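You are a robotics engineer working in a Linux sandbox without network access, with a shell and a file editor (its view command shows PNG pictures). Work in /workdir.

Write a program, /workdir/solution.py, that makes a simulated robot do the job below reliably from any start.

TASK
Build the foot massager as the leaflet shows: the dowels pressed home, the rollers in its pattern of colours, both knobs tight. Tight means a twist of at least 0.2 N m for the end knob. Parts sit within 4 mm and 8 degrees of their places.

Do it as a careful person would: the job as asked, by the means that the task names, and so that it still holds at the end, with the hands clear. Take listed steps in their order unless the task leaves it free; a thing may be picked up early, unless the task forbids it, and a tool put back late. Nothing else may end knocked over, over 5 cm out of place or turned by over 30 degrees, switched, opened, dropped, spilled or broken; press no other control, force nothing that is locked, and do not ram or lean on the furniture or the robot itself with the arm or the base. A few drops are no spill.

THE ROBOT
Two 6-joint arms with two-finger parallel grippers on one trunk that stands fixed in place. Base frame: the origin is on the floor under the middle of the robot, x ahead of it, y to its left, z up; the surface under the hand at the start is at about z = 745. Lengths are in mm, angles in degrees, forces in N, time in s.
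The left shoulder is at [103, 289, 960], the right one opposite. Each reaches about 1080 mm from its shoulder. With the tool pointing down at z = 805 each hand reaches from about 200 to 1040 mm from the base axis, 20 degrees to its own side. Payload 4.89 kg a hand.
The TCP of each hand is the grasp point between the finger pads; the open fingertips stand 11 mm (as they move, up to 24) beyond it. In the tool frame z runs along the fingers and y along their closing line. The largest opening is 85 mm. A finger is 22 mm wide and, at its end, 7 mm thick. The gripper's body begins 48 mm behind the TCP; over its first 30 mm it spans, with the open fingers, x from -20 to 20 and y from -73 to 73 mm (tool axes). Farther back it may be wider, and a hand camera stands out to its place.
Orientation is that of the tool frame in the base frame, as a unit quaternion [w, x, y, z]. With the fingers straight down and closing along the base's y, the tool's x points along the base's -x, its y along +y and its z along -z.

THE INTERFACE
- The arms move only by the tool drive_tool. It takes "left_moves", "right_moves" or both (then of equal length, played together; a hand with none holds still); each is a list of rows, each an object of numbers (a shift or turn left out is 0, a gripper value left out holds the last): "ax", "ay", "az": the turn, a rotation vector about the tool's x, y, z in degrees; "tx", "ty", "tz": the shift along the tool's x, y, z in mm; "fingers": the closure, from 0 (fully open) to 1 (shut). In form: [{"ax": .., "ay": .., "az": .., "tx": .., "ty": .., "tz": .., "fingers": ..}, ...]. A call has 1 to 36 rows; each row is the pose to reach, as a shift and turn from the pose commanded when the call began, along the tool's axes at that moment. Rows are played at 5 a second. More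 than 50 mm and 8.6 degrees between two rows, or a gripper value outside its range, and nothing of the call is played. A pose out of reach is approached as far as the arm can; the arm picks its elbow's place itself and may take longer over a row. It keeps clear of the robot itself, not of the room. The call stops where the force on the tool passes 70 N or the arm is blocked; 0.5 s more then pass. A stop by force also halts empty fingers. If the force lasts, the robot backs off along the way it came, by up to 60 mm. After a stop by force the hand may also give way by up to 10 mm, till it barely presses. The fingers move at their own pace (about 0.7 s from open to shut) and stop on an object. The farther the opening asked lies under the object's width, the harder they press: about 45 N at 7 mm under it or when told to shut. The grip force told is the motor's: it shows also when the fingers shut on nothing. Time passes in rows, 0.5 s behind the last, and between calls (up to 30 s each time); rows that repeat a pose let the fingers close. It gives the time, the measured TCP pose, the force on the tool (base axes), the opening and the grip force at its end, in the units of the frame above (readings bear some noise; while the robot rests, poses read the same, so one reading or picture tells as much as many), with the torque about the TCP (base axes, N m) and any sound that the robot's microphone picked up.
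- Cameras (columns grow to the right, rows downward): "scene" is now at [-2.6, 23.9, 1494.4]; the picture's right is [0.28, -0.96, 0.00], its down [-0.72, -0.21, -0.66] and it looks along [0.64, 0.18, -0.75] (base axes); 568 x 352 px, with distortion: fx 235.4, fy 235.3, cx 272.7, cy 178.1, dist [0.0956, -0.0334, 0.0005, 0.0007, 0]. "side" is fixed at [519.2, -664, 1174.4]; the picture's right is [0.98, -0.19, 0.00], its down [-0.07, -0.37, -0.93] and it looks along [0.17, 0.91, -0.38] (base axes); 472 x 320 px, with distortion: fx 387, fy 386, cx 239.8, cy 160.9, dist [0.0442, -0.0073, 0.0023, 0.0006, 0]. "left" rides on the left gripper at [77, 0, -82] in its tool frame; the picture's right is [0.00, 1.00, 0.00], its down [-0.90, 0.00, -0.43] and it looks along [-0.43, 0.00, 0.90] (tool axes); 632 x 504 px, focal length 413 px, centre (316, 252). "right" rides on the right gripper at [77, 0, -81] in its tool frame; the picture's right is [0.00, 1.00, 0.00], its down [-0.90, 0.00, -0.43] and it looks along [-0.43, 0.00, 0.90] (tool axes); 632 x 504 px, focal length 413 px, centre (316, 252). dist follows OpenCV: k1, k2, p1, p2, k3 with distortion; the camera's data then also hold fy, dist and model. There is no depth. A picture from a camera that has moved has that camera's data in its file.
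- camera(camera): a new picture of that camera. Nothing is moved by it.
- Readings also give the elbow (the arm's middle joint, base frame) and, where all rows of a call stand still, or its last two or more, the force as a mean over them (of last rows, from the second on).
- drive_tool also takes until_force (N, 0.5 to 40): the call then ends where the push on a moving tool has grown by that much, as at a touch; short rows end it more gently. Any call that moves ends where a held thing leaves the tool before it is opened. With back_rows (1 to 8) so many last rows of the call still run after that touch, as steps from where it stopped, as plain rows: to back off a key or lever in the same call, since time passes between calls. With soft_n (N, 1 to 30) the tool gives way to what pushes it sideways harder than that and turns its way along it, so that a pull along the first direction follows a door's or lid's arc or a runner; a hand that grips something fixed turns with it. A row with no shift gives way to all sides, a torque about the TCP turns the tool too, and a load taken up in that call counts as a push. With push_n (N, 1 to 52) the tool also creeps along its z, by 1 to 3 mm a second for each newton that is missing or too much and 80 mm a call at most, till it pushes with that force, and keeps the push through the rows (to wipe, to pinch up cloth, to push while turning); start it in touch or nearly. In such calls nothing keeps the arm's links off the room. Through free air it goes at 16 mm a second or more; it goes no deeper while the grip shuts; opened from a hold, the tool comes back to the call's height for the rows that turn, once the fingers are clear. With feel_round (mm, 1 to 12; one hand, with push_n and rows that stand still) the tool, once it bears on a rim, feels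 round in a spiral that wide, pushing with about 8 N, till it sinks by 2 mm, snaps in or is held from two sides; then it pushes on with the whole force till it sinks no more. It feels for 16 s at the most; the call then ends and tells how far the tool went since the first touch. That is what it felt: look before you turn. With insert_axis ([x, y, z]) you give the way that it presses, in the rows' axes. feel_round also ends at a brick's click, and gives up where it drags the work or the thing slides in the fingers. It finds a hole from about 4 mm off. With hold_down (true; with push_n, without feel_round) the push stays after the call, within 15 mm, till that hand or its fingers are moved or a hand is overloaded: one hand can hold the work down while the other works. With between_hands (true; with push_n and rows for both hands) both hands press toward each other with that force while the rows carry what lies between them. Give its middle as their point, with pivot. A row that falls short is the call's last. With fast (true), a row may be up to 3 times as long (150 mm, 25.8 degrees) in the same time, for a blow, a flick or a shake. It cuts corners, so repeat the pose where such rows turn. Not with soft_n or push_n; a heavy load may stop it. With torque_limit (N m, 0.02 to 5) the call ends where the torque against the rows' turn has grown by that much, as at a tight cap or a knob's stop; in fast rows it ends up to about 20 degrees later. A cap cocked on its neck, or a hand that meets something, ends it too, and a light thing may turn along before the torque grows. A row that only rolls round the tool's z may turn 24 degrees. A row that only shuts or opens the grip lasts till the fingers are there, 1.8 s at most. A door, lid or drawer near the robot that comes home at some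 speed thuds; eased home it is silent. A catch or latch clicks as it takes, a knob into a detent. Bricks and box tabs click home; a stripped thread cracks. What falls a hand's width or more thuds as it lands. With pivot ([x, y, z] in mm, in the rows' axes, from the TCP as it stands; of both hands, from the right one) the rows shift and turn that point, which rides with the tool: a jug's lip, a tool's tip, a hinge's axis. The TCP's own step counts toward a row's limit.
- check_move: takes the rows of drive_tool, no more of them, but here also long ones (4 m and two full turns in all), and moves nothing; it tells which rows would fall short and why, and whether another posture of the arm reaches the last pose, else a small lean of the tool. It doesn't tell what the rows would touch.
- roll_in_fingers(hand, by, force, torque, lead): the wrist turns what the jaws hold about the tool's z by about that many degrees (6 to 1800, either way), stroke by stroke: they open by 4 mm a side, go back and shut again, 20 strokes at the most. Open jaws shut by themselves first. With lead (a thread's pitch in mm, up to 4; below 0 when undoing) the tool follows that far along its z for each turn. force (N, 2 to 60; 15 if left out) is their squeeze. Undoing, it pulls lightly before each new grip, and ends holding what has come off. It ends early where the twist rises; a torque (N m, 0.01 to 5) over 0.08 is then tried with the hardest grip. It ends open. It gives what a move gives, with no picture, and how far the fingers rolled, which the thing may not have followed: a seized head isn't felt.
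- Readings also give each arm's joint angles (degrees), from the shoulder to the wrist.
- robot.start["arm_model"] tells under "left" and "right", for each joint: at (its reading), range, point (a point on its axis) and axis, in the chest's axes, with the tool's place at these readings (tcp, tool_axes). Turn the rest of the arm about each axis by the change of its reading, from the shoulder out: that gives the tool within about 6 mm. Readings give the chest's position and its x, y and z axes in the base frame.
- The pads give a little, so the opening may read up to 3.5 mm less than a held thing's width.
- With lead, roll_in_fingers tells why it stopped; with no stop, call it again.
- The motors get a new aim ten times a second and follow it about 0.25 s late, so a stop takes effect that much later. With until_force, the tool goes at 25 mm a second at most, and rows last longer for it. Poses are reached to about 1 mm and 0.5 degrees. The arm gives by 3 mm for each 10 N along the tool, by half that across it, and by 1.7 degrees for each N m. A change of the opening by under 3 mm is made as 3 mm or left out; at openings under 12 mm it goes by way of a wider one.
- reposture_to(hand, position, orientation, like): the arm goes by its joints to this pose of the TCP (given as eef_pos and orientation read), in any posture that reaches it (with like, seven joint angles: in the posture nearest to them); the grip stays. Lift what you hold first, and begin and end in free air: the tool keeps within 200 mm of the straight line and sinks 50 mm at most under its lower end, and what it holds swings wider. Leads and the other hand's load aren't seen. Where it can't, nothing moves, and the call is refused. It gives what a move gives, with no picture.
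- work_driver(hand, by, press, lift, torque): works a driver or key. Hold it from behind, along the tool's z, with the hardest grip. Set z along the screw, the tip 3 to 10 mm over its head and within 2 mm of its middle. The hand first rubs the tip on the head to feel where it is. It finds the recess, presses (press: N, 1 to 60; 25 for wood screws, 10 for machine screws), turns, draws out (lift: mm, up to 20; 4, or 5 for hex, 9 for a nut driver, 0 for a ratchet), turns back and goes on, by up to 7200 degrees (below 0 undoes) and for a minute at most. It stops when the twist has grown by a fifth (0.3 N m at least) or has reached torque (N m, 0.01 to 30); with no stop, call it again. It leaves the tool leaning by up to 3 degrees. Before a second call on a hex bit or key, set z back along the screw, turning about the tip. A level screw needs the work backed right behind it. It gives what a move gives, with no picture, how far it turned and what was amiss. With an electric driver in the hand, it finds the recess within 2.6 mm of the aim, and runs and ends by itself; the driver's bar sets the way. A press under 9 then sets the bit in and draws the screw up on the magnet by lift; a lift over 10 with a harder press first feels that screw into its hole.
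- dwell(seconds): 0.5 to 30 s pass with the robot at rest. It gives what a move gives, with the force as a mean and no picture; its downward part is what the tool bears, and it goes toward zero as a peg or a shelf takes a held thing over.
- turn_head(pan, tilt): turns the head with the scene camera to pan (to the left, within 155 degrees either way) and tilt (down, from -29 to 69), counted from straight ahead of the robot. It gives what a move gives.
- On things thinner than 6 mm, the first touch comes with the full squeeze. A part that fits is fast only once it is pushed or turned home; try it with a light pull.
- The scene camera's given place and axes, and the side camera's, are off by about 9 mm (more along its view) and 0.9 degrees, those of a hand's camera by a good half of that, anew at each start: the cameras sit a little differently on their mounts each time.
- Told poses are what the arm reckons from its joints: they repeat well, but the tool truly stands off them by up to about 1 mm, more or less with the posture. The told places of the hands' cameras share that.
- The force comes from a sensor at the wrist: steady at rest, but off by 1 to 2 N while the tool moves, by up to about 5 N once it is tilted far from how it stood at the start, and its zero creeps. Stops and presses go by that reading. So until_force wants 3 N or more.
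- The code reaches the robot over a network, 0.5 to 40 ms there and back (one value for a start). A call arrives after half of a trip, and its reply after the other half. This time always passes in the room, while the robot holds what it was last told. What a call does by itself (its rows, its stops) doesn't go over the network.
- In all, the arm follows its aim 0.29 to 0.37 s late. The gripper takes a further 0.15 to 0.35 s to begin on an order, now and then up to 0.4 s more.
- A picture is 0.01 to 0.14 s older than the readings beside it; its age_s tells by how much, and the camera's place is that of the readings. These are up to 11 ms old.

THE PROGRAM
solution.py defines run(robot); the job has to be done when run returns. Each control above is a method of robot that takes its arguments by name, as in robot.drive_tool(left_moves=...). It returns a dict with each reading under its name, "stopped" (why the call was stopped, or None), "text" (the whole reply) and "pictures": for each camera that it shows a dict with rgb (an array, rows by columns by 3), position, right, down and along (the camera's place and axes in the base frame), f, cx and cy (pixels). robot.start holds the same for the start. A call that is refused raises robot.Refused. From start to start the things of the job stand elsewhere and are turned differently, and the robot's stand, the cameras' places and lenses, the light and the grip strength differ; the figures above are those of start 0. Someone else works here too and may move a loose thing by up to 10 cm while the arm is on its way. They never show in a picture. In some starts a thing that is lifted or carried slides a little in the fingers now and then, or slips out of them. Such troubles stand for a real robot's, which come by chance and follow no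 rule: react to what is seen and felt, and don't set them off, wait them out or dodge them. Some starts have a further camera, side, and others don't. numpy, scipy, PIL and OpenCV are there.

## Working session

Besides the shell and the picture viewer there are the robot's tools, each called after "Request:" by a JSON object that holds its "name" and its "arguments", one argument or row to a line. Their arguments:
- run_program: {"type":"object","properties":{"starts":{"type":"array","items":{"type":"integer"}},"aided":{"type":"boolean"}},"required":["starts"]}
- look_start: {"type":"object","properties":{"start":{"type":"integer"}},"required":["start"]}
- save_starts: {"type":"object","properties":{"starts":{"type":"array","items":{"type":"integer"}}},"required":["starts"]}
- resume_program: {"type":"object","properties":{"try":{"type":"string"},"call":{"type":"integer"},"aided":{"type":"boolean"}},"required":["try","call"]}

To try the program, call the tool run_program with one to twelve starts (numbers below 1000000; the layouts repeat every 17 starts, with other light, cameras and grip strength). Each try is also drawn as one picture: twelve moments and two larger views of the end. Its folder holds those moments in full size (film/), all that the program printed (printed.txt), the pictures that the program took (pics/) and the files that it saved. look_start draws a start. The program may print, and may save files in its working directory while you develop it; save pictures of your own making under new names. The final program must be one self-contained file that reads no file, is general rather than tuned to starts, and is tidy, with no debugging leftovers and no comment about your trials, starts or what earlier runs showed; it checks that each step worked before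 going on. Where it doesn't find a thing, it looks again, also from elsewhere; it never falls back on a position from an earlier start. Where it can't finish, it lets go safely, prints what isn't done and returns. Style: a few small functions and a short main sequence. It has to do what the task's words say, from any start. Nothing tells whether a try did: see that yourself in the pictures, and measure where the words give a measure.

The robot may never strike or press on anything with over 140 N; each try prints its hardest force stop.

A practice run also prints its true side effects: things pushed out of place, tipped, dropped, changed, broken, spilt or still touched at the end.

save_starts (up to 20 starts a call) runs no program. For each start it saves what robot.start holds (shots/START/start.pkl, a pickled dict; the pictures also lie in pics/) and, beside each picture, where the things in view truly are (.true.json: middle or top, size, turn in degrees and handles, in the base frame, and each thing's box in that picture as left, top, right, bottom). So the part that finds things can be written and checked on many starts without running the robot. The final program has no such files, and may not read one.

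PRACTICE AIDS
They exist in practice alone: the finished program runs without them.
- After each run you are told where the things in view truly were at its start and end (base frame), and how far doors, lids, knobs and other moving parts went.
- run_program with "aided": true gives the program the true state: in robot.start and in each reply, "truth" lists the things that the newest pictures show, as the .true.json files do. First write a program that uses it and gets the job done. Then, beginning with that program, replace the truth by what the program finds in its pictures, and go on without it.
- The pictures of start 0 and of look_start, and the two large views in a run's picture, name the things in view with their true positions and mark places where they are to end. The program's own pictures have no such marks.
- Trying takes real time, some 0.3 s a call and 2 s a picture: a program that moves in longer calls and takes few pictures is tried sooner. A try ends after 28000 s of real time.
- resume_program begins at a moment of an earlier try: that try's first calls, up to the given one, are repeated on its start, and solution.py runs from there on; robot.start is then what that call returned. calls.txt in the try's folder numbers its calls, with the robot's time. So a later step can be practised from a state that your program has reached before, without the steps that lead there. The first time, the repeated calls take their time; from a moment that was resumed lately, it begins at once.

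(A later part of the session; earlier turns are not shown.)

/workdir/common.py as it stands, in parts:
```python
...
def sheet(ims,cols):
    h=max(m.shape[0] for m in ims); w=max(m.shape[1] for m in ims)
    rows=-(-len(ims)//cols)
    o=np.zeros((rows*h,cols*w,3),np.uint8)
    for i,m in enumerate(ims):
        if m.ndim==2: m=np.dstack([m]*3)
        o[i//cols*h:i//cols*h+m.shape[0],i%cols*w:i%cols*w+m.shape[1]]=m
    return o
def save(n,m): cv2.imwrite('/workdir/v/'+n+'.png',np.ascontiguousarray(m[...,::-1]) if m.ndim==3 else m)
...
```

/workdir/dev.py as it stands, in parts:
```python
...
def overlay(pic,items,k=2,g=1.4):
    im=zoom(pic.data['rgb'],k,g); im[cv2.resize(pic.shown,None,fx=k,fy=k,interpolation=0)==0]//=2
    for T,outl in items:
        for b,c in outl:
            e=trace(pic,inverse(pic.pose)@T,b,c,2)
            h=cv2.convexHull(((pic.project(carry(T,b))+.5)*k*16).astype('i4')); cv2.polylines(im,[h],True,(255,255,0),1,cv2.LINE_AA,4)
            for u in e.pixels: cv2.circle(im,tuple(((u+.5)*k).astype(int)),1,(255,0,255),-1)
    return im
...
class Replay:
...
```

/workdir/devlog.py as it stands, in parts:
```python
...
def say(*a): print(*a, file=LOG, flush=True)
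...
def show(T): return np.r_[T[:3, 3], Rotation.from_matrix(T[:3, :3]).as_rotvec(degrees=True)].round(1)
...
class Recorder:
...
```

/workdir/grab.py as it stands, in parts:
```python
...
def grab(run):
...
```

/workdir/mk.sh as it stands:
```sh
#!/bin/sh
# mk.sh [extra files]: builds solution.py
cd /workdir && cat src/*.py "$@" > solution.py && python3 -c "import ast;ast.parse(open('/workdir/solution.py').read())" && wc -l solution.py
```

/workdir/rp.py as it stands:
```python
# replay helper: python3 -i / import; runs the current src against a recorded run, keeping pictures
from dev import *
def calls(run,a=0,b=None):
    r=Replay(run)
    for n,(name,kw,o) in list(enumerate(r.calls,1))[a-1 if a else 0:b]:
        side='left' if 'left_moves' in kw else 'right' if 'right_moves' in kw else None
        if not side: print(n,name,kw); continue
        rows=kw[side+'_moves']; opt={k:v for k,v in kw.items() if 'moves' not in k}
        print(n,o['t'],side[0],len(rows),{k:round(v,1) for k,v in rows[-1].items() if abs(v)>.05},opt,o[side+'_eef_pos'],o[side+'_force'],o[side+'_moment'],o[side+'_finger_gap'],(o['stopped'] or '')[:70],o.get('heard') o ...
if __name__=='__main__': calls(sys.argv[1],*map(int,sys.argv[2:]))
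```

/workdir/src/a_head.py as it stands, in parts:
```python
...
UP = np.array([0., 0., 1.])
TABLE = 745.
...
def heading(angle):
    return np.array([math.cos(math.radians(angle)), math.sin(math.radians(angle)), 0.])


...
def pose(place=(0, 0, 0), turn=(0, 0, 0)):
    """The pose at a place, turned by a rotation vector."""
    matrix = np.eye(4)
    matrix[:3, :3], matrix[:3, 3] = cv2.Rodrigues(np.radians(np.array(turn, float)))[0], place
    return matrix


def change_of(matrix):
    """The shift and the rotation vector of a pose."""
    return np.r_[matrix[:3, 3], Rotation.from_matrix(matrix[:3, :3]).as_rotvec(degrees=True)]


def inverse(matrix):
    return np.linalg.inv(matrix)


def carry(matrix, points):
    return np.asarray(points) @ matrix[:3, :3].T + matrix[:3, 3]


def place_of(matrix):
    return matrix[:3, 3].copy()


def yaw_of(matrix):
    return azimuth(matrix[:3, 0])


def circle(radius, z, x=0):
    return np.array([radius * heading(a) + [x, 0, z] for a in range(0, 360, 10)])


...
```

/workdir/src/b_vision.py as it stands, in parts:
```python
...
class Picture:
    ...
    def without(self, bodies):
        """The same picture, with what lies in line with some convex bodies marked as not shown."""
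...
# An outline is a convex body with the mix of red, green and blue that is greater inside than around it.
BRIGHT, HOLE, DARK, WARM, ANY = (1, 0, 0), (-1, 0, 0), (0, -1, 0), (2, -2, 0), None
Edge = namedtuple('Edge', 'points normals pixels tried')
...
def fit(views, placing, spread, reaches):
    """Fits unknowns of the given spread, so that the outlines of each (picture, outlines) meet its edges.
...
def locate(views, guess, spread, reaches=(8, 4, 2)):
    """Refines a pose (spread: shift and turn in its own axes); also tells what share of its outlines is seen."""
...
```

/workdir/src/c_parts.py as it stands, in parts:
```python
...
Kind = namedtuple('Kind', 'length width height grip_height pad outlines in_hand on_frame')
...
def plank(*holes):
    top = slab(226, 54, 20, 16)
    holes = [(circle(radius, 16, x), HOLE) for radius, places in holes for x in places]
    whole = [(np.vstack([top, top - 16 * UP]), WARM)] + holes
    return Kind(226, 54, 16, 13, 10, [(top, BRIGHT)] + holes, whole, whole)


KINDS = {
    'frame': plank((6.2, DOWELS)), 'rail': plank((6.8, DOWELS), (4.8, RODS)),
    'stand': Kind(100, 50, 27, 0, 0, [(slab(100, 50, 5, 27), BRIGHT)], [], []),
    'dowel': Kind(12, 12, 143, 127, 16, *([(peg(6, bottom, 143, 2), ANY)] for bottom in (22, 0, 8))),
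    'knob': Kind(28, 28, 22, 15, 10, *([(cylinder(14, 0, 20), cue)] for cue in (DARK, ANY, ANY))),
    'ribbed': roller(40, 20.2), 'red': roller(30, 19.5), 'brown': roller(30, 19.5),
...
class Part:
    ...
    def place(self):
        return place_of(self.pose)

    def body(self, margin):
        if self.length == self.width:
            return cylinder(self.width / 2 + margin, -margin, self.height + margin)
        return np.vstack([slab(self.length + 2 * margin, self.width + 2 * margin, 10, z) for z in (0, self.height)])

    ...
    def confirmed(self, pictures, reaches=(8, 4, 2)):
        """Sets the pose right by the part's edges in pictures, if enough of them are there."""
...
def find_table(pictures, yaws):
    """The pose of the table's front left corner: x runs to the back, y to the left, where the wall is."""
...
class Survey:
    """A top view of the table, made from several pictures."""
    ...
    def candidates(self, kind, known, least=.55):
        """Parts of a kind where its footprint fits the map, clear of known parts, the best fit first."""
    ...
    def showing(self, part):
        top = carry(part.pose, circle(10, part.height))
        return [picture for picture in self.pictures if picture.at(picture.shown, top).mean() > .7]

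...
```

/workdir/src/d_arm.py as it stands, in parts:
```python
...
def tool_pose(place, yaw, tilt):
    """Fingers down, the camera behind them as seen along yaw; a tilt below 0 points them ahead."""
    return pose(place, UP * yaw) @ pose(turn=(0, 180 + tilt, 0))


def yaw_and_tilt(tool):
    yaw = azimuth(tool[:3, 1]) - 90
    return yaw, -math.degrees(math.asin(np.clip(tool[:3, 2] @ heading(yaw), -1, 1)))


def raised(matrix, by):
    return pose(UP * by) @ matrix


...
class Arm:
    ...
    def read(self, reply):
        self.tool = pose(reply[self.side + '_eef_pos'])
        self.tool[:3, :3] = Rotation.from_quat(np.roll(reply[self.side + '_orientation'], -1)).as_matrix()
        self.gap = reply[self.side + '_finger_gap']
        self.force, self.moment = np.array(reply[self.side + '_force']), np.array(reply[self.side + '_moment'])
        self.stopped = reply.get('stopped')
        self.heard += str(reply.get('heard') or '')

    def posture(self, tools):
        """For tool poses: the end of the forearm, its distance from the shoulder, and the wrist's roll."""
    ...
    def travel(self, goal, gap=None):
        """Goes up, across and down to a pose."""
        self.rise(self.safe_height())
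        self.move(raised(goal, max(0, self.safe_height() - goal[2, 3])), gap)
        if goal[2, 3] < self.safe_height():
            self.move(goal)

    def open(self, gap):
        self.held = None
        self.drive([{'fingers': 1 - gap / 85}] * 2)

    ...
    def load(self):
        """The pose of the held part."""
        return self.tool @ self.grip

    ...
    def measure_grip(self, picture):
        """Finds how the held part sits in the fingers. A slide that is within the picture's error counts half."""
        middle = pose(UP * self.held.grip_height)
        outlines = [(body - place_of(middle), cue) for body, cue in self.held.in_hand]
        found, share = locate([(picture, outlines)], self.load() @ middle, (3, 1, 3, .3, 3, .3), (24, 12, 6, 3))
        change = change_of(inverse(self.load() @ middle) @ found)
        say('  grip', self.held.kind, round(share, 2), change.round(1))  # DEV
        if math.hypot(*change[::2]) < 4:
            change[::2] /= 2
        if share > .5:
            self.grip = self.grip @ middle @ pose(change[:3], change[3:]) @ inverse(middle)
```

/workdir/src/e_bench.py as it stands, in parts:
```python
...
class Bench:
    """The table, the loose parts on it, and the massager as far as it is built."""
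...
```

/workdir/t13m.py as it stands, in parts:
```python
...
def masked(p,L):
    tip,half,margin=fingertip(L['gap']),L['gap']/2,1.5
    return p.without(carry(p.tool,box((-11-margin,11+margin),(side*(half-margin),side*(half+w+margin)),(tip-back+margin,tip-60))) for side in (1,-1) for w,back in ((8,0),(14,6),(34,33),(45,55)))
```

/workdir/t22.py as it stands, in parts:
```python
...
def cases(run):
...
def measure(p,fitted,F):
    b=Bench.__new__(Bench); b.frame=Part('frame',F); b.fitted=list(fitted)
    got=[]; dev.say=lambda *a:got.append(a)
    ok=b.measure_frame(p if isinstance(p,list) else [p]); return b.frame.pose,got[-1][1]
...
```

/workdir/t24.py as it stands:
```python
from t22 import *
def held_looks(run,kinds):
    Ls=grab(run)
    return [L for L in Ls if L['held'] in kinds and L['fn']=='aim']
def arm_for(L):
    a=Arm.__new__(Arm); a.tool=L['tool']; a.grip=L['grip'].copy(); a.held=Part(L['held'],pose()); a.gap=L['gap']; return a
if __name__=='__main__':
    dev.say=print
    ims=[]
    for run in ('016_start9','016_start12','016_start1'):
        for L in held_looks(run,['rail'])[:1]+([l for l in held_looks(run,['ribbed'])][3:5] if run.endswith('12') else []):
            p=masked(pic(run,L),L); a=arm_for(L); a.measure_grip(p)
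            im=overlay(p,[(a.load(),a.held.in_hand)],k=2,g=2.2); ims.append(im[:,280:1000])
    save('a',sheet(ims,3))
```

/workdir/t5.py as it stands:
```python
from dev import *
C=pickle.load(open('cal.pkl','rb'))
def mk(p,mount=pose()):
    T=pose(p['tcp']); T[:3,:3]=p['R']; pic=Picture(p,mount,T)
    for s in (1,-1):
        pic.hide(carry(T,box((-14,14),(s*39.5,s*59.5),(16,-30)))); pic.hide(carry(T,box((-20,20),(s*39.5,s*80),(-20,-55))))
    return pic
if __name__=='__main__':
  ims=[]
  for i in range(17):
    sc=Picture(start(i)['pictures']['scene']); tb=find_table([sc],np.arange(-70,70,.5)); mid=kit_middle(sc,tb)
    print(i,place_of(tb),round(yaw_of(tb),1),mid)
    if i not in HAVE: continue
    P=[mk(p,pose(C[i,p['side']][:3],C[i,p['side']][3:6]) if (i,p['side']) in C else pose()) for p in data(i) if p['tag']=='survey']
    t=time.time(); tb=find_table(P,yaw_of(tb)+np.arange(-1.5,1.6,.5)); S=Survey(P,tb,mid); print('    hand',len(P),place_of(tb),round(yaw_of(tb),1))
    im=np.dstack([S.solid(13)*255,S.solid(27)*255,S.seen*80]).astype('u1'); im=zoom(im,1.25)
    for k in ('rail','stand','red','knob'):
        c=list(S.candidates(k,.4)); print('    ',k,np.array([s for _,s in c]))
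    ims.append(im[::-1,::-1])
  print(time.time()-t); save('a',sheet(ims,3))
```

View /workdir/v/a.png

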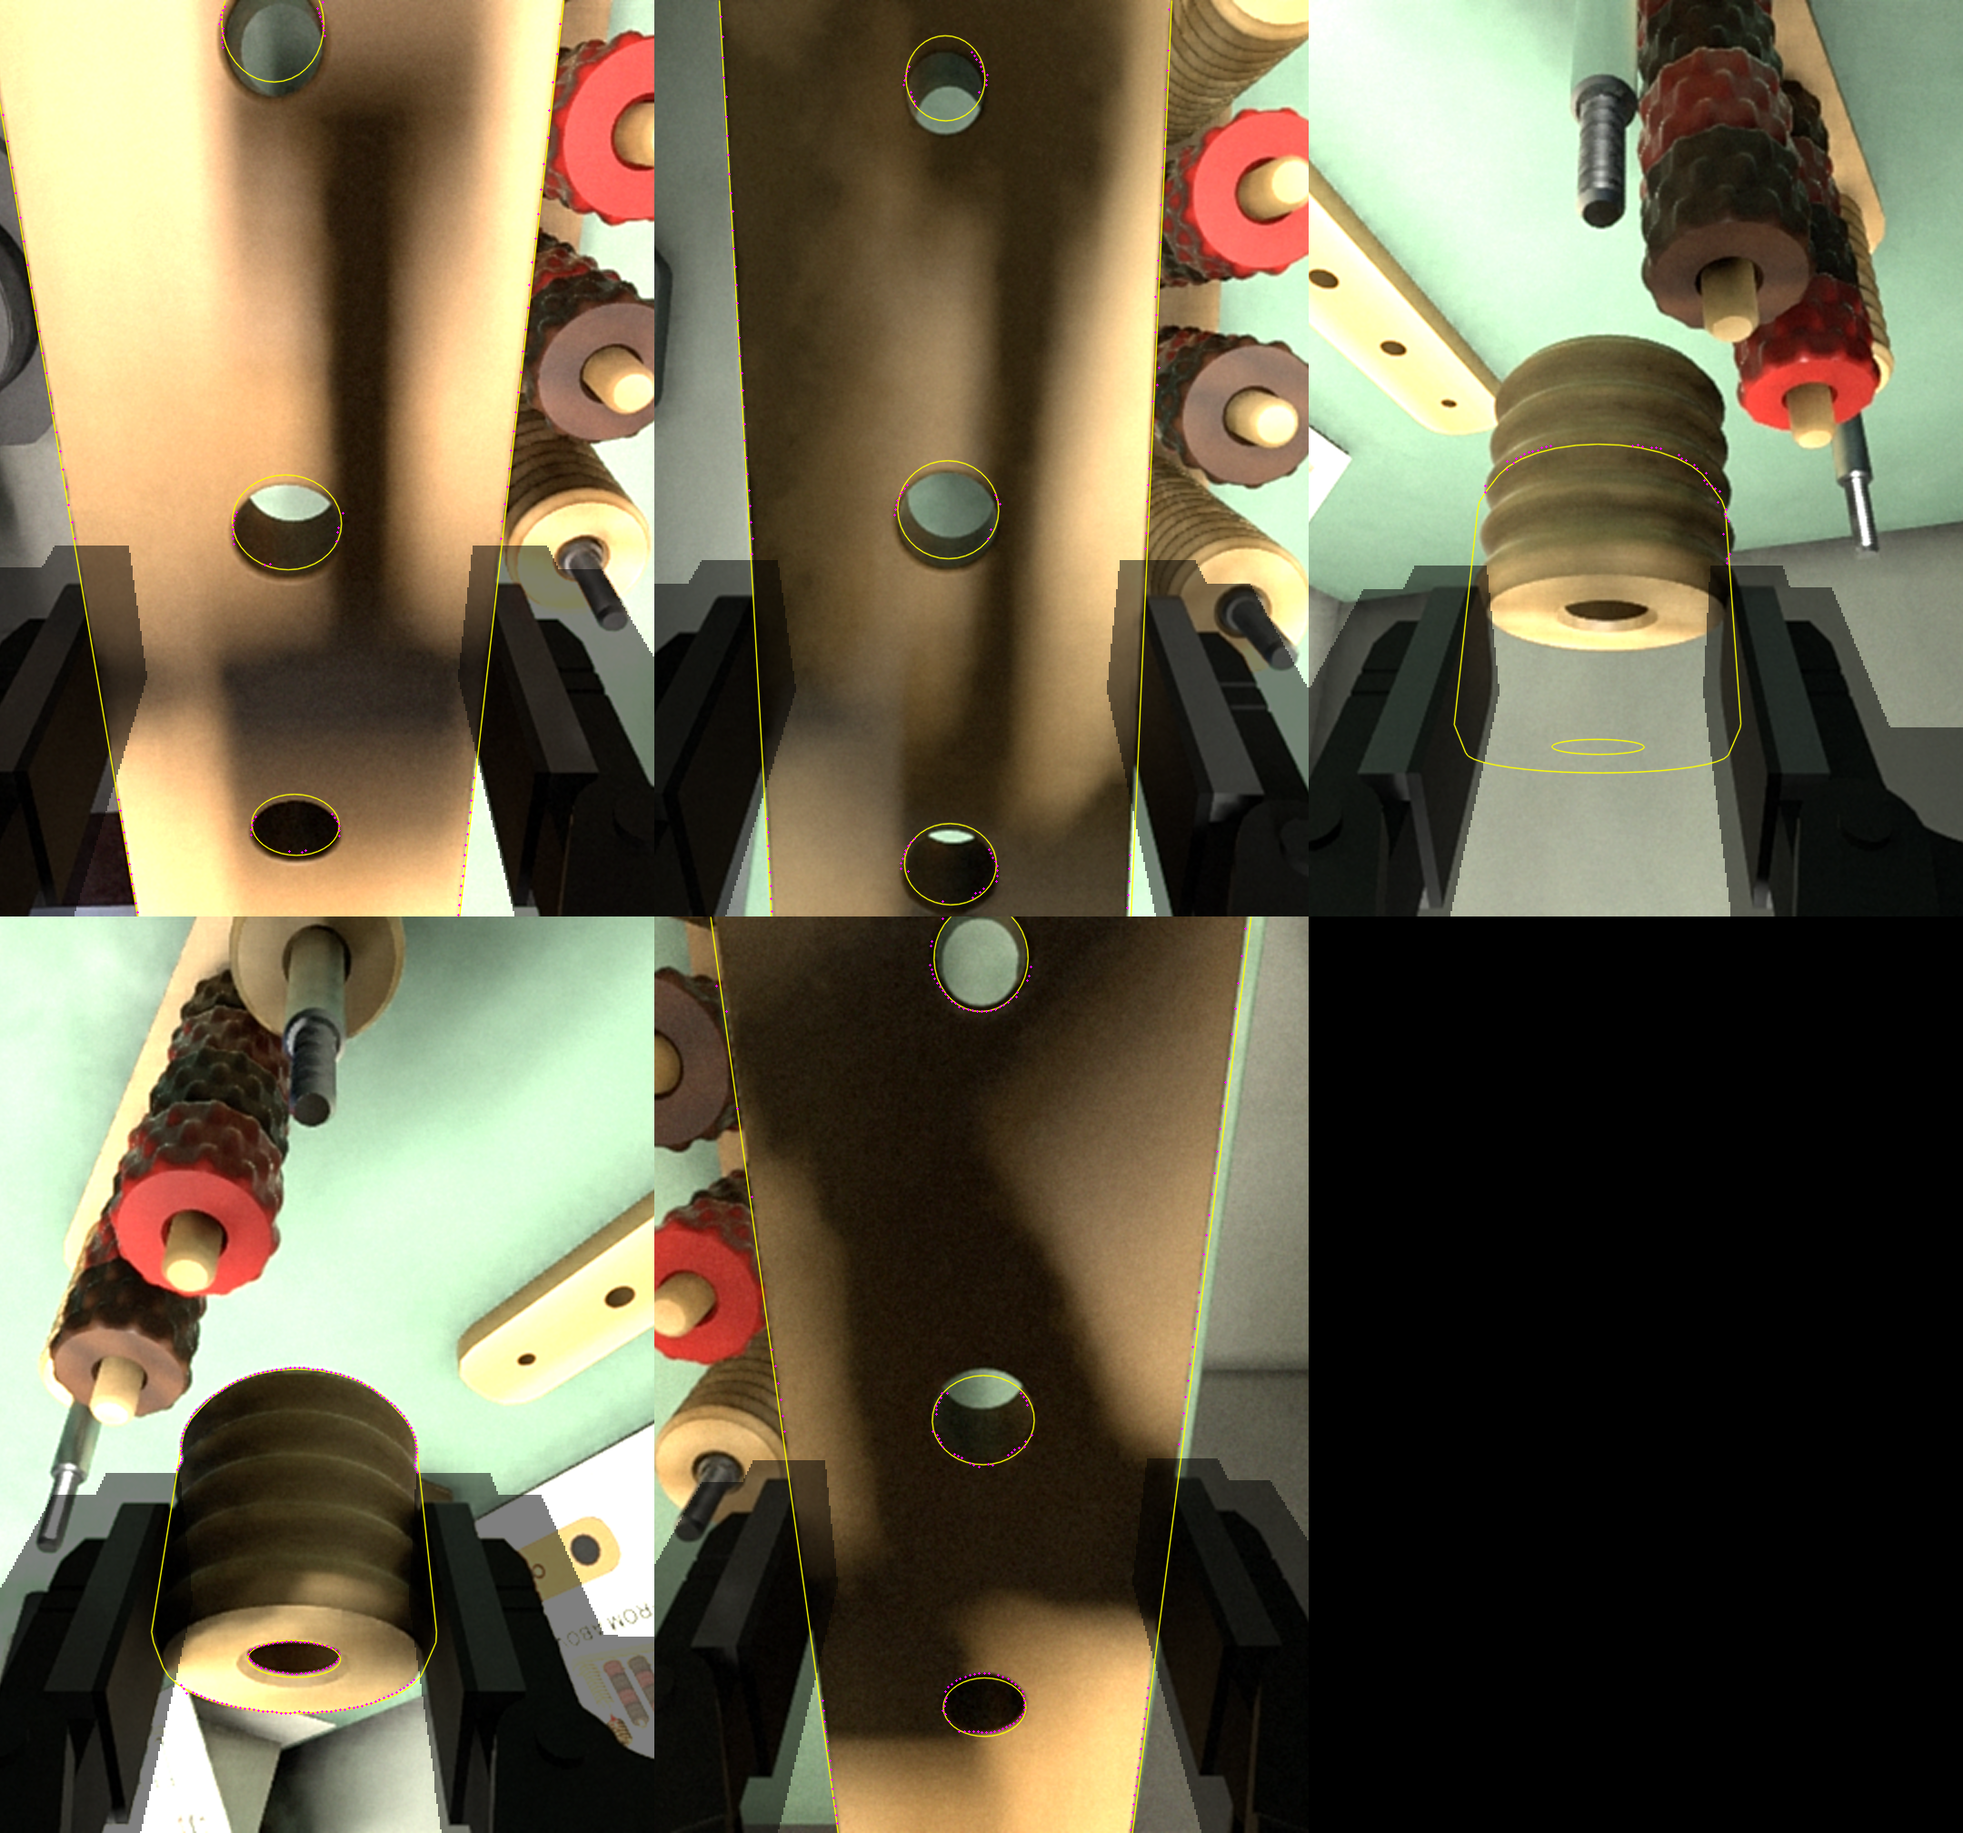

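```bash
cd /workdir; python3 - <<'E'
s=open('/workdir/src/d_arm.py').read()
s=s.replace("""        found, share = locate([(picture, outlines)], self.load() @ middle, (3, 1, 3, .3, 3, .3), (24, 12, 6, 3))
""","""        guesses = [(0, (8, 4, 3))] + [(slid, (20, 10, 5, 3)) for slid in (0, 7, 14, 21)]
        found, share = max((locate([(picture, outlines)], raised(self.load() @ middle, -slid), (3, 1, 3, .3, 3, .3), reaches)
                            for slid, reaches in guesses), key=lambda fit: fit[1])
""")
open('/workdir/src/d_arm.py','w').write(s)
s=open('/workdir/src/b_vision.py').read()
s=s.replace("BRIGHT, HOLE, DARK, WARM, ANY = (1, 0, 0), (-1, 0, 0), (0, -1, 0), (2, -2, 0), None","BRIGHT, HOLE, DARK, WARM, GREEN, ANY = (1, 0, 0), (-1, 0, 0), (0, -1, 0), (2, -2, 0), (-2, 2, 0), None")
open('/workdir/src/b_vision.py','w').write(s)
s=open('/workdir/src/c_parts.py').read()
s=s.replace("""    holes = [(circle(radius, 16, x), HOLE) for radius, places in holes for x in places]
    whole = [(np.vstack([top, top - 16 * UP]), WARM)] + holes
    return Kind(226, 54, 16, 13, 10, [(top, BRIGHT)] + holes, whole, whole)
""","""    rims, whole = [circle(radius, 16, x) for radius, places in holes for x in places], (np.vstack([top, top - 16 * UP]), WARM)
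    dark, green = ([(rim, cue) for rim in rims] for cue in (HOLE, GREEN))
    return Kind(226, 54, 16, 13, 10, [(top, BRIGHT)] + dark, [whole] + green, [whole] + dark)
""")
open('/workdir/src/c_parts.py','w').write(s)
E
python3 t24.py; cat > t25.py <<'E'
from t24 import *
got=[]; dev.say=lambda *a:got.append(a)
for run in ('016_start9','016_start12','016_start1','016_start16'):
    print(run)
    for L in held_looks(run,['dowel','red','brown','ribbed','knob']):
        p=masked(pic(run,L),L); a=arm_for(L); a.measure_grip(p); print(got[-1][1][:3],got[-1][2],got[-1][3][[0,1,2,4]],end=' | ')
    print()
E
time python3 t25.py
```

```text
  grip rail 0.98 [ 3.  -1.2 -0.2  0.1 -0.4  0.1]
  grip rail 0.91 [ 2.9  0.  -0.4  0.1 -0.2  0.2]
  grip ribbed 0.79 [ -0.3   1.1 -20.    0.   -0.8   0. ]
  grip ribbed 0.85 [ 4.3 -0.6 -0.5 -0.  -1.2 -0. ]
  grip rail 0.78 [-0.2 -0.5 -1.8 -0.  -0.6  0.1]
016_start9
dow 0.99 [ 1.9  0.1 -0.3  1. ] | dow 0.99 [ 1.8  0.7 -0.3  1.2] | bro 0.66 [ 1.1  0.3 -1.3 -0.4] | red 0.8 [ 1.1  0.6 -1.7  0.8] | red 0.8 [ 2.2  0.4 -1.6  0.4] | bro 0.68 [ 1.   0.4 -1.5  0.8] | bro 0.78 [ 2.  -1.1 -0.6 -0.3] | red 0.84 [ 0.6 -1.4 -0.3 -0. ] | red 0.84 [ 1.2 -1.4 -0.3  0.1] | bro 0.84 [ 2.2 -1.4 -0.4  0.3] | rib 0.95 [ 2.2 -1.1 -0.8  0.1] | rib 0.95 [ 0.9 -1.6 -0.8 -0.1] | rib 0.99 [ 1.9 -1.6 -0.5 -0. ] | rib 0.99 [ 0.8  0.3 -1.7  0.5] | rib 0.83 [ 2.7 -1.2  0.4  1.2] | rib 0.78 [ 3.1 -1.3  0.6  1.3] | 
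016_start12
dow 0.97 [ 0.8  0.9 -0.8  0.7] | dow 0.9 [-2.   0.1 -3.1 -0.7] | bro 0.84 [ 1.2 -0.7 -0.5 -0. ] | red 0.86 [ 1.  -0.3 -0.2 -0.1] | red 0.84 [ 0.7  0.6 -0.8  0.1] | bro 0.76 [ 0.2  0.7 -0.5 -0.1] | bro 0.86 [ 0.4  0.8 -0.8 -0.2] | red 0.87 [ 1.1  0.6 -0.9  0.1] | red 0.78 [ 0.4 -0.5 -0.5  2.6] | bro 0.54 [-1.2 -0.6  1.  -4. ] | rib 0.98 [ 1.4 -1.2 -0.4  0.1] | rib 1.0 [ 2.3 -0.3 -0.1  0.1] | rib 0.99 [ 1.2 -0.3 -0.4  0.1] | rib 0.79 [ -0.3   1.1 -20.   -0.8] | rib 0.85 [ 4.3 -0.6 -0.5 -1.2] | rib 0.9 [ 2.1  0.9 -0.6  0.8] | 
016_start1
dow 1.0 [0.6 0.1 0.4 0.8] | dow 0.99 [ 1.3 -0.2  0.4  0.8] | bro 0.71 [ 0.4 -0.5 -1.6  0.6] | red 0.75 [ 1.2 -0.2 -1.8  1.1] | red 0.72 [ 1.9 -0.2 -2.2  0.9] | bro 0.66 [ 1.2 -0.4 -1.8  0.9] | bro 0.59 [-0.6 -0.8  0.1 -3.5] | red 0.72 [ 0.8 -0.6 -1.1  0.5] | red 0.69 [ 0.7 -0.4 -1.7  0.3] | bro 0.86 [ 2.1 -0.3 -2.2  0.7] | rib 0.91 [ 0.6 -0.5 -1.7  0.4] | rib 0.84 [ 0.6 -0.5 -1.9  0.3] | rib 0.93 [ 1.8 -0.6 -2.3  0.1] | rib 0.97 [ 2.  -0.5 -1.4 -0.5] | rib 0.95 [-0.2 -0.4 -1.4  0.4] | rib 0.85 [ 1.9 -0.7 -2.2 -0.4] | kno 1.0 [-0.5 -0.5  0.3 -0.5] | kno 0.99 [-0.9 -0.5  0.4 -0.6] | 
016_start16
Not done: brown, brown, red, red, brown, ribbed, ribbed, ribbed, ribbed, ribbed, ribbed, rail, knob, knob
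dow 0.96 [1.4 0.5 1.2 1.2] | dow 1.0 [1.6 0.5 1.2 1.2] | bro 0.67 [0.5 0.2 0.4 1.1] | red 0.78 [ 1.1  0.3 -0.1  1.1] | red 0.83 [ 0.7  0.5 -0.1  0.9] | 
real	0m26.073s
user	0m25.674s
sys	0m0.488s
```

```bash
cd /workdir; cat > t26.py <<'E'
from t24 import *
dev.say=lambda *a:None
def near(L,p):
    t=min(L['truth'],key=lambda t:np.linalg.norm(np.array(t['centre'])-p)); return np.array(t['centre']),t['name']
for run in sys.argv[1:]:
    Ls=grab(run); R={}
    for i,L in enumerate(Ls):
        yaw,tilt=yaw_and_tilt(L['tool']); H=pose(turn=-UP*yaw)[:3,:3]
        if L['fn']=='pick':
            p=masked(pic(run,L),L); q=Part(*L['part'])
            if not q.confirmed([p],(16,8,4,2)): continue
            c=q.place+UP*q.height/2; t,n=near(L,c); last=(H@(c-t))
            R.setdefault((L['side'],'pick'),[]).append(last)
        if L['fn']=='aim' and L['held']:
            p=masked(pic(run,L),L); q=Part(L['held'],pose()); m=pose(UP*q.grip_height)
            f,sh=locate([(p,[(b-place_of(m),c) for b,c in q.in_hand])],L['tool']@L['grip']@m,(3,1,3,.3,3,.3),(20,10,5,3))
            c=carry(f@inverse(m),UP*q.height/2); t,n=near(L,c); c0=carry(L['tool']@L['grip'],UP*q.height/2)
            if sh>.65 and np.linalg.norm(c-t)<8:
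                R.setdefault((L['side'],'hand'),[]).append(H@(c-t)); R.setdefault((L['side'],'told'),[]).append(H@(c0-t))
    for L,p,fitted,t in cases(run):
        if L['fn']=='aim' and t and len(fitted)<17:
            yaw,tilt=yaw_and_tilt(L['tool']); H=pose(turn=-UP*yaw)[:3,:3]
            F,sh=measure(p,fitted,L['frame']); R.setdefault((L['side'],'frame'),[]).append(H@(place_of(F)-[*t['centre'][:2],TABLE]))
    for k in sorted(R): print(run,k,len(R[k]),np.mean(R[k],0).round(1),np.std(R[k],0).round(1))
E
python3 t26.py 016_start9 016_start12 016_start1 016_start16
```

```text
016_start9 ('left', 'frame') 10 [ 0.8 -1.8  0.3] [0.6 0.4 0.6]
016_start9 ('left', 'hand') 10 [ 1.9 -1.3 -0.1] [0.4 0.3 0.5]
016_start9 ('left', 'pick') 10 [-0.2 -0.1  0. ] [0.8 1.3 0. ]
016_start9 ('left', 'told') 10 [-0.1  0.   0.2] [0.8 0.3 0.2]
016_start9 ('right', 'frame') 7 [-1.2  1.4 -0.3] [0.3 0.2 0.3]
016_start9 ('right', 'hand') 5 [ 0.5  1.3 -1.4] [0.1 0.3 0.2]
016_start9 ('right', 'pick') 7 [18.7  8.3 16.6] [32.8 36.5 26.2]
016_start9 ('right', 'told') 5 [-0.7  0.9  0.1] [0.4 0.3 0.1]
016_start12 ('left', 'frame') 10 [-0.2 -1.7  0.6] [1.5 0.8 0.7]
016_start12 ('left', 'hand') 8 [ 0.5 -0.8 -0.4] [0.8 0.4 0.5]
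016_start12 ('left', 'pick') 10 [-1.5 -0.8  0. ] [1.5 1.3 0. ]
016_start12 ('left', 'told') 8 [-1.3 -0.3 -0.1] [0.8 0.4 0.6]
016_start12 ('right', 'frame') 7 [-1.3  0.6  0.1] [0.4 0.4 0.4]
016_start12 ('right', 'hand') 5 [-0.4  0.7 -0.8] [0.5 0.3 0.2]
016_start12 ('right', 'pick') 8 [23.6 -0.2 15.1] [42.3 12.9 26.2]
016_start12 ('right', 'told') 5 [-1.3  0.  -0.1] [0.4 0.3 0.3]
016_start1 ('right', 'frame') 17 [-0.7  0.3 -0.3] [0.5 0.4 0.8]
016_start1 ('right', 'hand') 14 [ 0.2  0.6 -1.9] [0.4 0.4 0.3]
016_start1 ('right', 'pick') 19 [14.9 18.2  3.7] [40.  50.9 19.9]
016_start1 ('right', 'told') 14 [-0.8  1.1 -0.2] [0.7 0.3 0.4]
016_start16 ('right', 'frame') 5 [-0.2  0.2  0.3] [0.3 0.2 0.3]
016_start16 ('right', 'hand') 2 [0.4 0.2 0.2] [0.4 0.3 0.1]
016_start16 ('right', 'pick') 6 [17.2 19.  19.3] [47.2 31.7 27.4]
016_start16 ('right', 'told') 2 [-0.4 -0.2  0.4] [0.5 0.3 0. ]
```

```bash
cd /workdir; cat > t27.py <<'E'
from t24 import *
dev.say=lambda *a:None
def near(L,p):
    t=min(L['truth'],key=lambda t:np.linalg.norm(np.array(t['centre'])-p)); return np.array(t['centre']),t
ims=[]
for run in sys.argv[1:]:
    for L in held_looks(run,['rail','knob','dowel']):
            yaw,tilt=yaw_and_tilt(L['tool']); H=pose(turn=-UP*yaw)[:3,:3]
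            p=masked(pic(run,L),L); q=Part(L['held'],pose()); m=pose(UP*q.grip_height)
            f,sh=locate([(p,[(b-place_of(m),c) for b,c in q.in_hand])],L['tool']@L['grip']@m,(3,1,3,.3,3,.3),(20,10,5,3))
            c=carry(f@inverse(m),UP*q.height/2); t,n=near(L,c); c0=carry(L['tool']@L['grip'],UP*q.height/2)
            print(run,L['side'],L['held'],n['size'],n['tilt'],round(tilt),'hand',(H@(c-t)).round(1),'told',(H@(c0-t)).round(1),round(sh,2))
            if L['held']=='knob': ims.append(overlay(p,[(f@inverse(m),q.in_hand)],k=3,g=3)[700:1400,600:1300])
save('a',sheet(ims,2))
E
python3 t27.py 016_start9 016_start12 016_start1 016_start16
```

```text
016_start9 right dowel [226.0, 54.0, 164.0] 0 0 hand [21.1 19.6 94.5] told [20.1 19.5 94.8] 0.99
016_start9 right dowel [226.0, 54.0, 164.0] 0 0 hand [  2.2 -18.6  94.7] told [  1.6 -19.2  95. ] 0.99
016_start9 left rail [226.0, 54.0, 16.0] 0 0 hand [ 2.3 -1.1 -0.1] told [-0.7  0.   0. ] 0.98
016_start12 right dowel [226.0, 54.0, 164.0] 0 -28 hand [-93.1  25.3  93.7] told [-93.2  24.5  94.5] 0.97
016_start12 right dowel [39.0, 39.0, 40.0] 0 -35 hand [ 48.9   3.1 158.4] told [ 51.1   2.7 157.7] 0.87
016_start12 left rail [226.0, 54.0, 16.0] 0 14 hand [ 1.3 -0.2 -0.9] told [-1.7 -0.2 -0.5] 0.91
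016_start1 right dowel [226.0, 54.0, 164.0] 0 0 hand [42.5 19.  94.4] told [42.7 19.  94. ] 1.0
016_start1 right dowel [226.0, 54.0, 164.0] 0 0 hand [  4.2 -19.5  94.6] told [  3.7 -19.2  94.2] 0.99
016_start1 right rail [226.0, 54.0, 16.0] 0 0 hand [-0.7  0.4 -1.9] told [-0.5  0.9 -0.1] 0.78
016_start1 right knob [39.0, 39.0, 40.0] 0 0 hand [ 59.2  -0.8 108.3] told [ 59.7  -0.3 108. ] 1.0
016_start1 right knob [226.0, 54.0, 16.0] 0 0 hand [ 17.1 -70.3  77. ] told [ 18.  -69.8  76.6] 0.99
016_start16 right dowel [226.0, 54.0, 164.0] 0 0 hand [42.8 19.4 95.4] told [42.5 18.9 94.2] 0.96
016_start16 right dowel [226.0, 54.0, 164.0] 0 0 hand [  5.7 -19.8  96.4] told [  5.3 -20.2  95.2] 1.0
```

View /workdir/v/a.png

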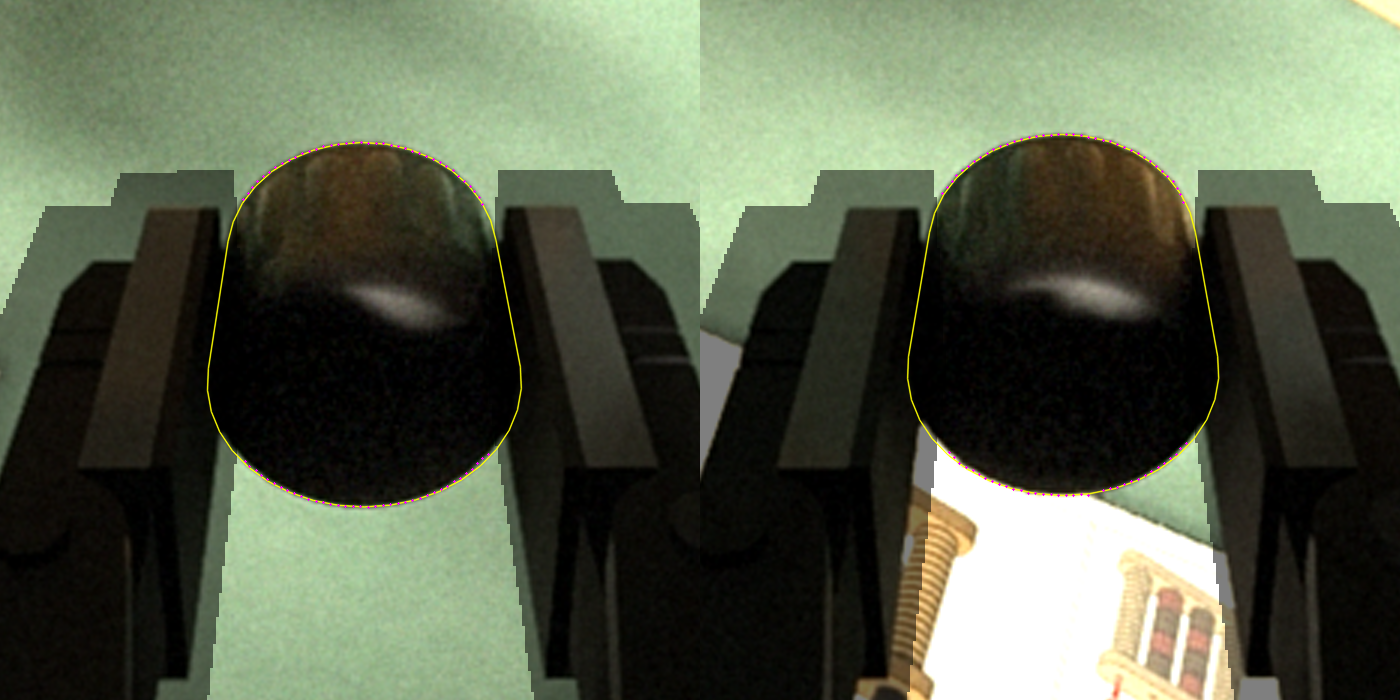

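```bash
cd /workdir; cat > exp8.py <<'E'

def run(robot):
    global REC
    REC = robot = Recorder(robot)
    b = Bench(robot); L, R = b.arms
    say('base', L.base, R.base, 'table', show(b.table))
    def probe(arm):
        out = ''
        for z in (985, 1080):
            for x in (380, 480):
                for y in (150, 250, 350):
                    for yaw in (0, 60):
                        goal = tool_pose((x, -arm.sign * y, z), -arm.sign * yaw, 0)
                        rows = [dict(zip(('tx', 'ty', 'tz', 'ax', 'ay', 'az'), change_of(inverse(arm.tool) @ goal).tolist()))]
                        t = robot.check_move(**{arm.side + '_moves': rows})['text']
                        out += 'O' if 'other arm' in t else 'S' if 'short' in t else '.'
                        if out[-1] == 'S': say(x, y, z, yaw, t[:200])
                out += ' '
        return out
    R.travel(tool_pose((520, -50, 1080), 0, 0))
    for r, h, yaw in ((340, 140, 0), (300, 300, 0), (280, 400, 0), (260, 460, 0), (200, 460, 0)):
        tool = tool_pose(L.base + r * heading(yaw) + h * UP, yaw, 0)
        try: L.travel(tool)
        except Setback as e: say(e)
        say(r, h, place_of(L.tool), L.posture(L.tool)[1], robot.calls[-1][2]['left_elbow'], probe(R))
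E
./mk.sh devlog.py exp8.py
```

```text
1082 solution.py
```

Request:
{"name": "run_program", "arguments": {
  "starts": [16],
  "aided": true
}}

```text
start 16: the program ran to its end; ended at 11 s after 126 calls; force stops 0; side effects: none; picture: runs/017_start16/film.png
truly, at the start (base frame, mm): massager frame middle [510.0, 108.0, 827.0], turned -94.0 degrees; ribbed roller middle [498.0, 345.0, 765.0], turned -91.0 degrees; ribbed roller middle [682.0, 397.0, 765.0], turned 122.0 degrees; ribbed roller middle [388.0, -80.0, 765.0], turned -173.0 degrees; brown studded roller middle [407.0, 36.0, 760.0], turned -35.0 degrees; red studded roller middle [576.0, 316.0, 760.0], turned 154.0 degrees; brown studded roller middle [402.0, -179.0, 760.0], turned 179.0 degrees; red studded roller middle [687.0, -192.0, 760.0], turned 9.0 degrees; red studded roller middle [728.0, 216.0, 760.0], turned 92.0 degrees; brown studded roller middle [476.0, -143.0, 760.0], turned -178.0 degrees; red studded roller middle [393.0, 221.0, 760.0], turned -110.0 degrees; brown studded roller middle [404.0, 309.0, 760.0], turned -135.0 degrees; ribbed roller middle [594.0, 209.0, 765.0], turned -137.0 degrees; ribbed roller middle [489.0, -52.0, 765.0], turned 8.0 degrees; ribbed roller middle [548.0, -158.0, 765.0], turned -48.0 degrees; side rail middle [665.0, 195.0, 753.0], turned -90.0 degrees
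truly, at the end (base frame, mm): massager frame middle [510.0, 108.0, 827.0], turned -94.0 degrees; ribbed roller middle [498.0, 345.0, 765.0], turned -91.0 degrees; ribbed roller middle [682.0, 397.0, 765.0], turned 122.0 degrees; ribbed roller middle [388.0, -80.0, 765.0], turned -173.0 degrees; brown studded roller middle [407.0, 36.0, 760.0], turned -35.0 degrees; red studded roller middle [576.0, 316.0, 760.0], turned 154.0 degrees; brown studded roller middle [402.0, -179.0, 760.0], turned 179.0 degrees; red studded roller middle [687.0, -192.0, 760.0], turned 9.0 degrees; red studded roller middle [728.0, 216.0, 760.0], turned 92.0 degrees; brown studded roller middle [476.0, -143.0, 760.0], turned -178.0 degrees; red studded roller middle [393.0, 221.0, 760.0], turned -110.0 degrees; brown studded roller middle [404.0, 309.0, 760.0], turned -135.0 degrees; ribbed roller middle [594.0, 209.0, 765.0], turned -137.0 degrees; ribbed roller middle [489.0, -52.0, 765.0], turned 8.0 degrees; ribbed roller middle [548.0, -158.0, 765.0], turned -48.0 degrees; side rail middle [665.0, 195.0, 753.0], turned -90.0 degrees
```

```bash
cd /workdir; cat runs/017_start16/log.txt | cut -c1-260 | head -50
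```

```text
base [ 60.1 420.1 960.1] [  60.1 -419.9  960.1] table [347.5 547.5 745.    0.    0.    0. ]
480 350 1080 0 right hand would fall short: row 1 (row 1: joint 3 at its end (1 is at the shoulder); short by 39.0 mm and 0.0 degrees; no clear posture reaches the last pose from here; it does with the tool turned b
480 350 1080 60 right hand would fall short: row 1 (row 1: joint 3 at its end (1 is at the shoulder); short by 39.0 mm and 6.0 degrees; no clear posture reaches the last pose from here; it does with the tool turned b
340 140 [ 400.1  419.6 1099.7] 436.768417033526 [-102.1, 342.9, 1345.0] ....OO ...... ....OO ....SS 
480 350 1080 0 right hand would fall short: row 1 (row 1: joint 3 at its end (1 is at the shoulder); short by 39.0 mm and 0.0 degrees; no clear posture reaches the last pose from here; it does with the tool turned b
480 350 1080 60 right hand would fall short: row 1 (row 1: joint 3 at its end (1 is at the shoulder); short by 39.0 mm and 6.0 degrees; no clear posture reaches the last pose from here; it does with the tool turned b
300 300 [ 360.   420.5 1260.4] 567.8148715532103 [-106.0, 329.2, 1341.0] ....OO ...... ....OO ....SS 
480 350 1080 0 right hand would fall short: row 1 (row 1: joint 3 at its end (1 is at the shoulder); short by 39.0 mm and 0.0 degrees; no clear posture reaches the last pose from here; it does with the tool turned b
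480 350 1080 60 right hand would fall short: row 1 (row 1: joint 3 at its end (1 is at the shoulder); short by 39.0 mm and 6.0 degrees; no clear posture reaches the last pose from here; it does with the tool turned b
280 400 [ 340.2  420.1 1359.9] 658.1897526013503 [-75.1, 338.1, 1355.1] ...... ...... ....OO ....SS 
480 350 1080 0 right hand would fall short: row 1 (row 1: joint 3 at its end (1 is at the shoulder); short by 39.0 mm and 0.0 degrees; no clear posture reaches the last pose from here; it does with the tool turned b
480 350 1080 60 right hand would fall short: row 1 (row 1: joint 3 at its end (1 is at the shoulder); short by 39.0 mm and 6.0 degrees; no clear posture reaches the last pose from here; it does with the tool turned b
260 460 [ 320.3  420.  1420. ] 712.6030579621894 [-49.1, 346.0, 1363.9] ...... ...... ...... ....SS 
480 350 1080 0 right hand would fall short: row 1 (row 1: joint 3 at its end (1 is at the shoulder); short by 39.0 mm and 0.0 degrees; no clear posture reaches the last pose from here; it does with the tool turned b
480 350 1080 60 right hand would fall short: row 1 (row 1: joint 3 at its end (1 is at the shoulder); short by 39.0 mm and 6.0 degrees; no clear posture reaches the last pose from here; it does with the tool turned b
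200 460 [ 260.3  420.7 1420.6] 704.1889688265749 [-69.1, 294.1, 1344.9] ...... ...... ...... ....SS 
```

```bash
cd /workdir; cat t6.py | head -40; python3 rp.py 016_start9 378 388 | cut -c1-220; cat > t28.py <<'E'
from t24 import *
dev.say=lambda *a:None
def surveys(run):
    Ls=grab(run); out=[]; cur=[]
    for L in Ls:
        if L['fn']=='view' and L['tool'][2,3]>TABLE+300: cur.append(L)
        elif cur: out.append(cur); cur=[]
        if len(cur)==12: out.append(cur); cur=[]
    return [c for c in out+[cur] if len(c)>6], Ls
def pictures(run,S,Ls):
    mounts={L['side']:L['mount'] for L in Ls}
    P=[]
    for L in S:
        p=masked(pic(run,dict(L,mount=mounts[L['side']])),L)
        if L['held']: p=p.without([carry(L['tool']@L['grip'],Part(L['held'],pose()).body(2))])
        P.append(p)
    return P
if __name__=='__main__':
  for run in sys.argv[1:]:
    SS,Ls=surveys(run); b=Bench(Replay(run))
    for k,S in enumerate(SS):
        P=pictures(run,S,Ls)
        if not k: b.table=find_table(P,yaw_of(b.table)+np.arange(-2,2.1,.5))
        s=Survey(P,b.table,b.middle); planks=list(islice(s.candidates('frame',[],.68),2)); row=[]
        for part in planks:
            part.confirmed(s.showing(part))
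            views=[(picture,KINDS['rail'].outlines[3:]) for picture in s.showing(part)]
            row.append((part.place[:2].round(),round(part.share,2),round(locate(views,part.pose,(.5,.5,0,0,0,0),[2])[1],2)))
        print(run,S[0]['n'],len(S),len(S[0]['fitted']),row)
E
time python3 t28.py 016_start12 016_start16 016_start9 016_start1
```

```text
from t5 import *
from collections import Counter
for i in map(int,sys.argv[1:]) if sys.argv[1:] else HAVE:
    t=time.time()
    sc=Picture(start(i)['pictures']['scene']); tb=find_table([sc],np.arange(-70,70,2)); mid=kit_middle(sc,tb)
    D=[p for p in data(i) if p['tag']=='survey']; P=[mk(p) for p in D]
    planks=list(Survey(P,tb,mid).candidates('frame',[]))[:2]; t1=time.time()-t
    for side in ('left','right'):
        Q=[a for a,p in zip(P,D) if p['side']==side]
        if not Q: continue
        m,x,sup=calibrate(Q,planks)
        print('  ',side,len(Q),x[:7],'diff',(x[:6]-C[i,side][:6]) if (i,side) in C else None,round(sup[0],2),round(min(sup),2))
        for a in Q: a.pose=a.told@m
    t2=time.time()-t
    tb=find_table(P,yaw_of(tb)+np.arange(-2,2.1,.5)); S=Survey(P,tb,mid); planks=S.planks(); parts=planks+S.loose_parts(planks)
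    T=truth(i); errs=[]
    for th in T:
        k=[k for k in KINDS if k in th['name'].split()][0]
        errs.append(min([np.linalg.norm(p.place[:2]-th['centre'][:2]) for p in parts if p.kind==k]+[999]))
    print(i,dict(Counter(p.kind for p in parts)),'err',round(max(errs),1),round(np.mean(errs),1),'t',round(t1),round(t2),round(time.time()-t))
    if sys.argv[1:]:
        for p in parts: print(p.kind,p.place,round(getattr(p,'share',0),2),np.array(getattr(p,'tint',0)))
        save('a',sheet([overlay(a,[(p.pose,p.outlines) for p in parts],1.5) for a in P[:4]+P[-2:]],2))
378 633.8 l 2 {'tx': -2.1, 'ty': -3.1, 'tz': -0.8, 'ax': 0.3, 'ay': -0.2, 'az': 0.3} {} [616.7, 180.8, 937.7] [1.3, 2.6, -2.5] [-0.03, -0.01, 0.07] 54.0  
379 634.9 l 2 {'tx': -0.9, 'ty': -1.0, 'tz': 1.0, 'ax': -0.1, 'ay': -0.1} {} [615.5, 180.1, 937.1] [1.6, 3.5, -1.4] [-0.11, 0.0, 0.11] 54.0  
380 636.0 l 2 {'tx': -0.2, 'ty': 0.2, 'tz': 0.4, 'ax': 0.1, 'ay': 0.2, 'az': 0.3} {} [616.0, 179.9, 936.9] [1.4, 2.8, -2.0] [0.0, -0.01, 0.11] 54.0  
381 637.0 l 2 {'ty': -0.3, 'tz': 0.2, 'ax': 0.3, 'ay': 0.2} {} [615.4, 179.7, 935.8] [1.6, 2.0, -1.1] [-0.09, 0.0, 0.1] 54.0  
382 639.7 l 18 {'tx': 0.1, 'ty': 0.7, 'tz': 32.1, 'ax': -0.4, 'ay': -0.1, 'az': -0.4} {'until_force': 10} [615.7, 179.7, 923.7] [1.2, 0.6, -0.4] [0.15, -0.11, 0.06] 54.0 stopped in row 11 (left hand): the force on the to
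383 640.8 l 2 {'tx': 0.1, 'tz': -13.0} {} [615.1, 179.7, 933.8] [-1.3, 0.4, -9.7] [-0.06, -0.04, -0.03] 54.0  
384 642.1 l 3 {'tx': 0.3, 'ty': -0.1, 'tz': -51.2} {} [615.4, 179.6, 987.6] [-0.6, 0.1, -9.8] [0.0, -0.07, -0.02] 54.0  
385 646.8 l 19 {'tx': 230.8, 'ty': -123.9, 'tz': -91.2, 'ax': -7.7, 'ay': -3.9, 'az': -130.0} {} [491.5, 410.1, 1079.7] [-0.3, 0.6, -10.4] [-0.18, 0.01, -0.06] 54.0  
386 camera {'camera': 'left'}
387 648.4 l 4 {'tx': -5.5, 'ty': -40.3, 'tz': 0.4, 'ax': 0.8, 'ay': 6.6, 'az': 15.0} {} [521.4, 382.9, 1080.4] [-0.9, -0.2, -9.8] [-0.03, -0.05, 0.01] 54.0  
388 camera {'camera': 'left'}
016_start12 3 12 0 [(array([913., 192.]), np.float64(0.93), np.float64(0.8)), (array([716., 130.]), np.float64(0.73), np.float64(0.47))]
016_start12 135 12 4 [(array([913., 192.]), np.float64(0.94), np.float64(0.79)), (array([715., 130.]), np.float64(0.67), np.float64(0.49))]
016_start12 427 12 16 [(array([715., 128.]), np.float64(0.53), np.float64(0.45))]
016_start12 454 12 16 [(array([715., 130.]), np.float64(0.5), np.float64(0.45))]
016_start16 3 12 0 [(array([663., 194.]), np.float64(0.97), np.float64(0.98)), (array([509., 108.]), np.float64(0.95), np.float64(0.49))]
016_start16 108 12 3 [(array([663., 194.]), np.float64(0.98), np.float64(0.99)), (array([509., 107.]), np.float64(0.78), np.float64(0.49))]
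016_start16 143 12 3 [(array([663., 194.]), np.float64(0.89), np.float64(0.81)), (array([509., 106.]), np.float64(0.74), np.float64(0.45))]
016_start16 213 12 5 [(array([663., 194.]), np.float64(0.97), np.float64(0.94)), (array([509., 107.]), np.float64(0.67), np.float64(0.42))]
016_start16 246 12 5 [(array([663., 194.]), np.float64(0.88), np.float64(0.81)), (array([509., 107.]), np.float64(0.66), np.float64(0.44))]
016_start9 3 12 0 [(array([773., 206.]), np.float64(0.99), np.float64(0.99)), (array([617., 178.]), np.float64(0.96), np.float64(0.49))]
016_start9 386 12 16 []
016_start9 412 12 16 []
016_start1 3 12 0 [(array([ 914., -340.]), np.float64(0.58), np.float64(0.44)), (array([ 672., -333.]), np.float64(0.67), np.float64(0.23))]
real	0m14.885s
user	0m13.958s
sys	0m1.002s
```

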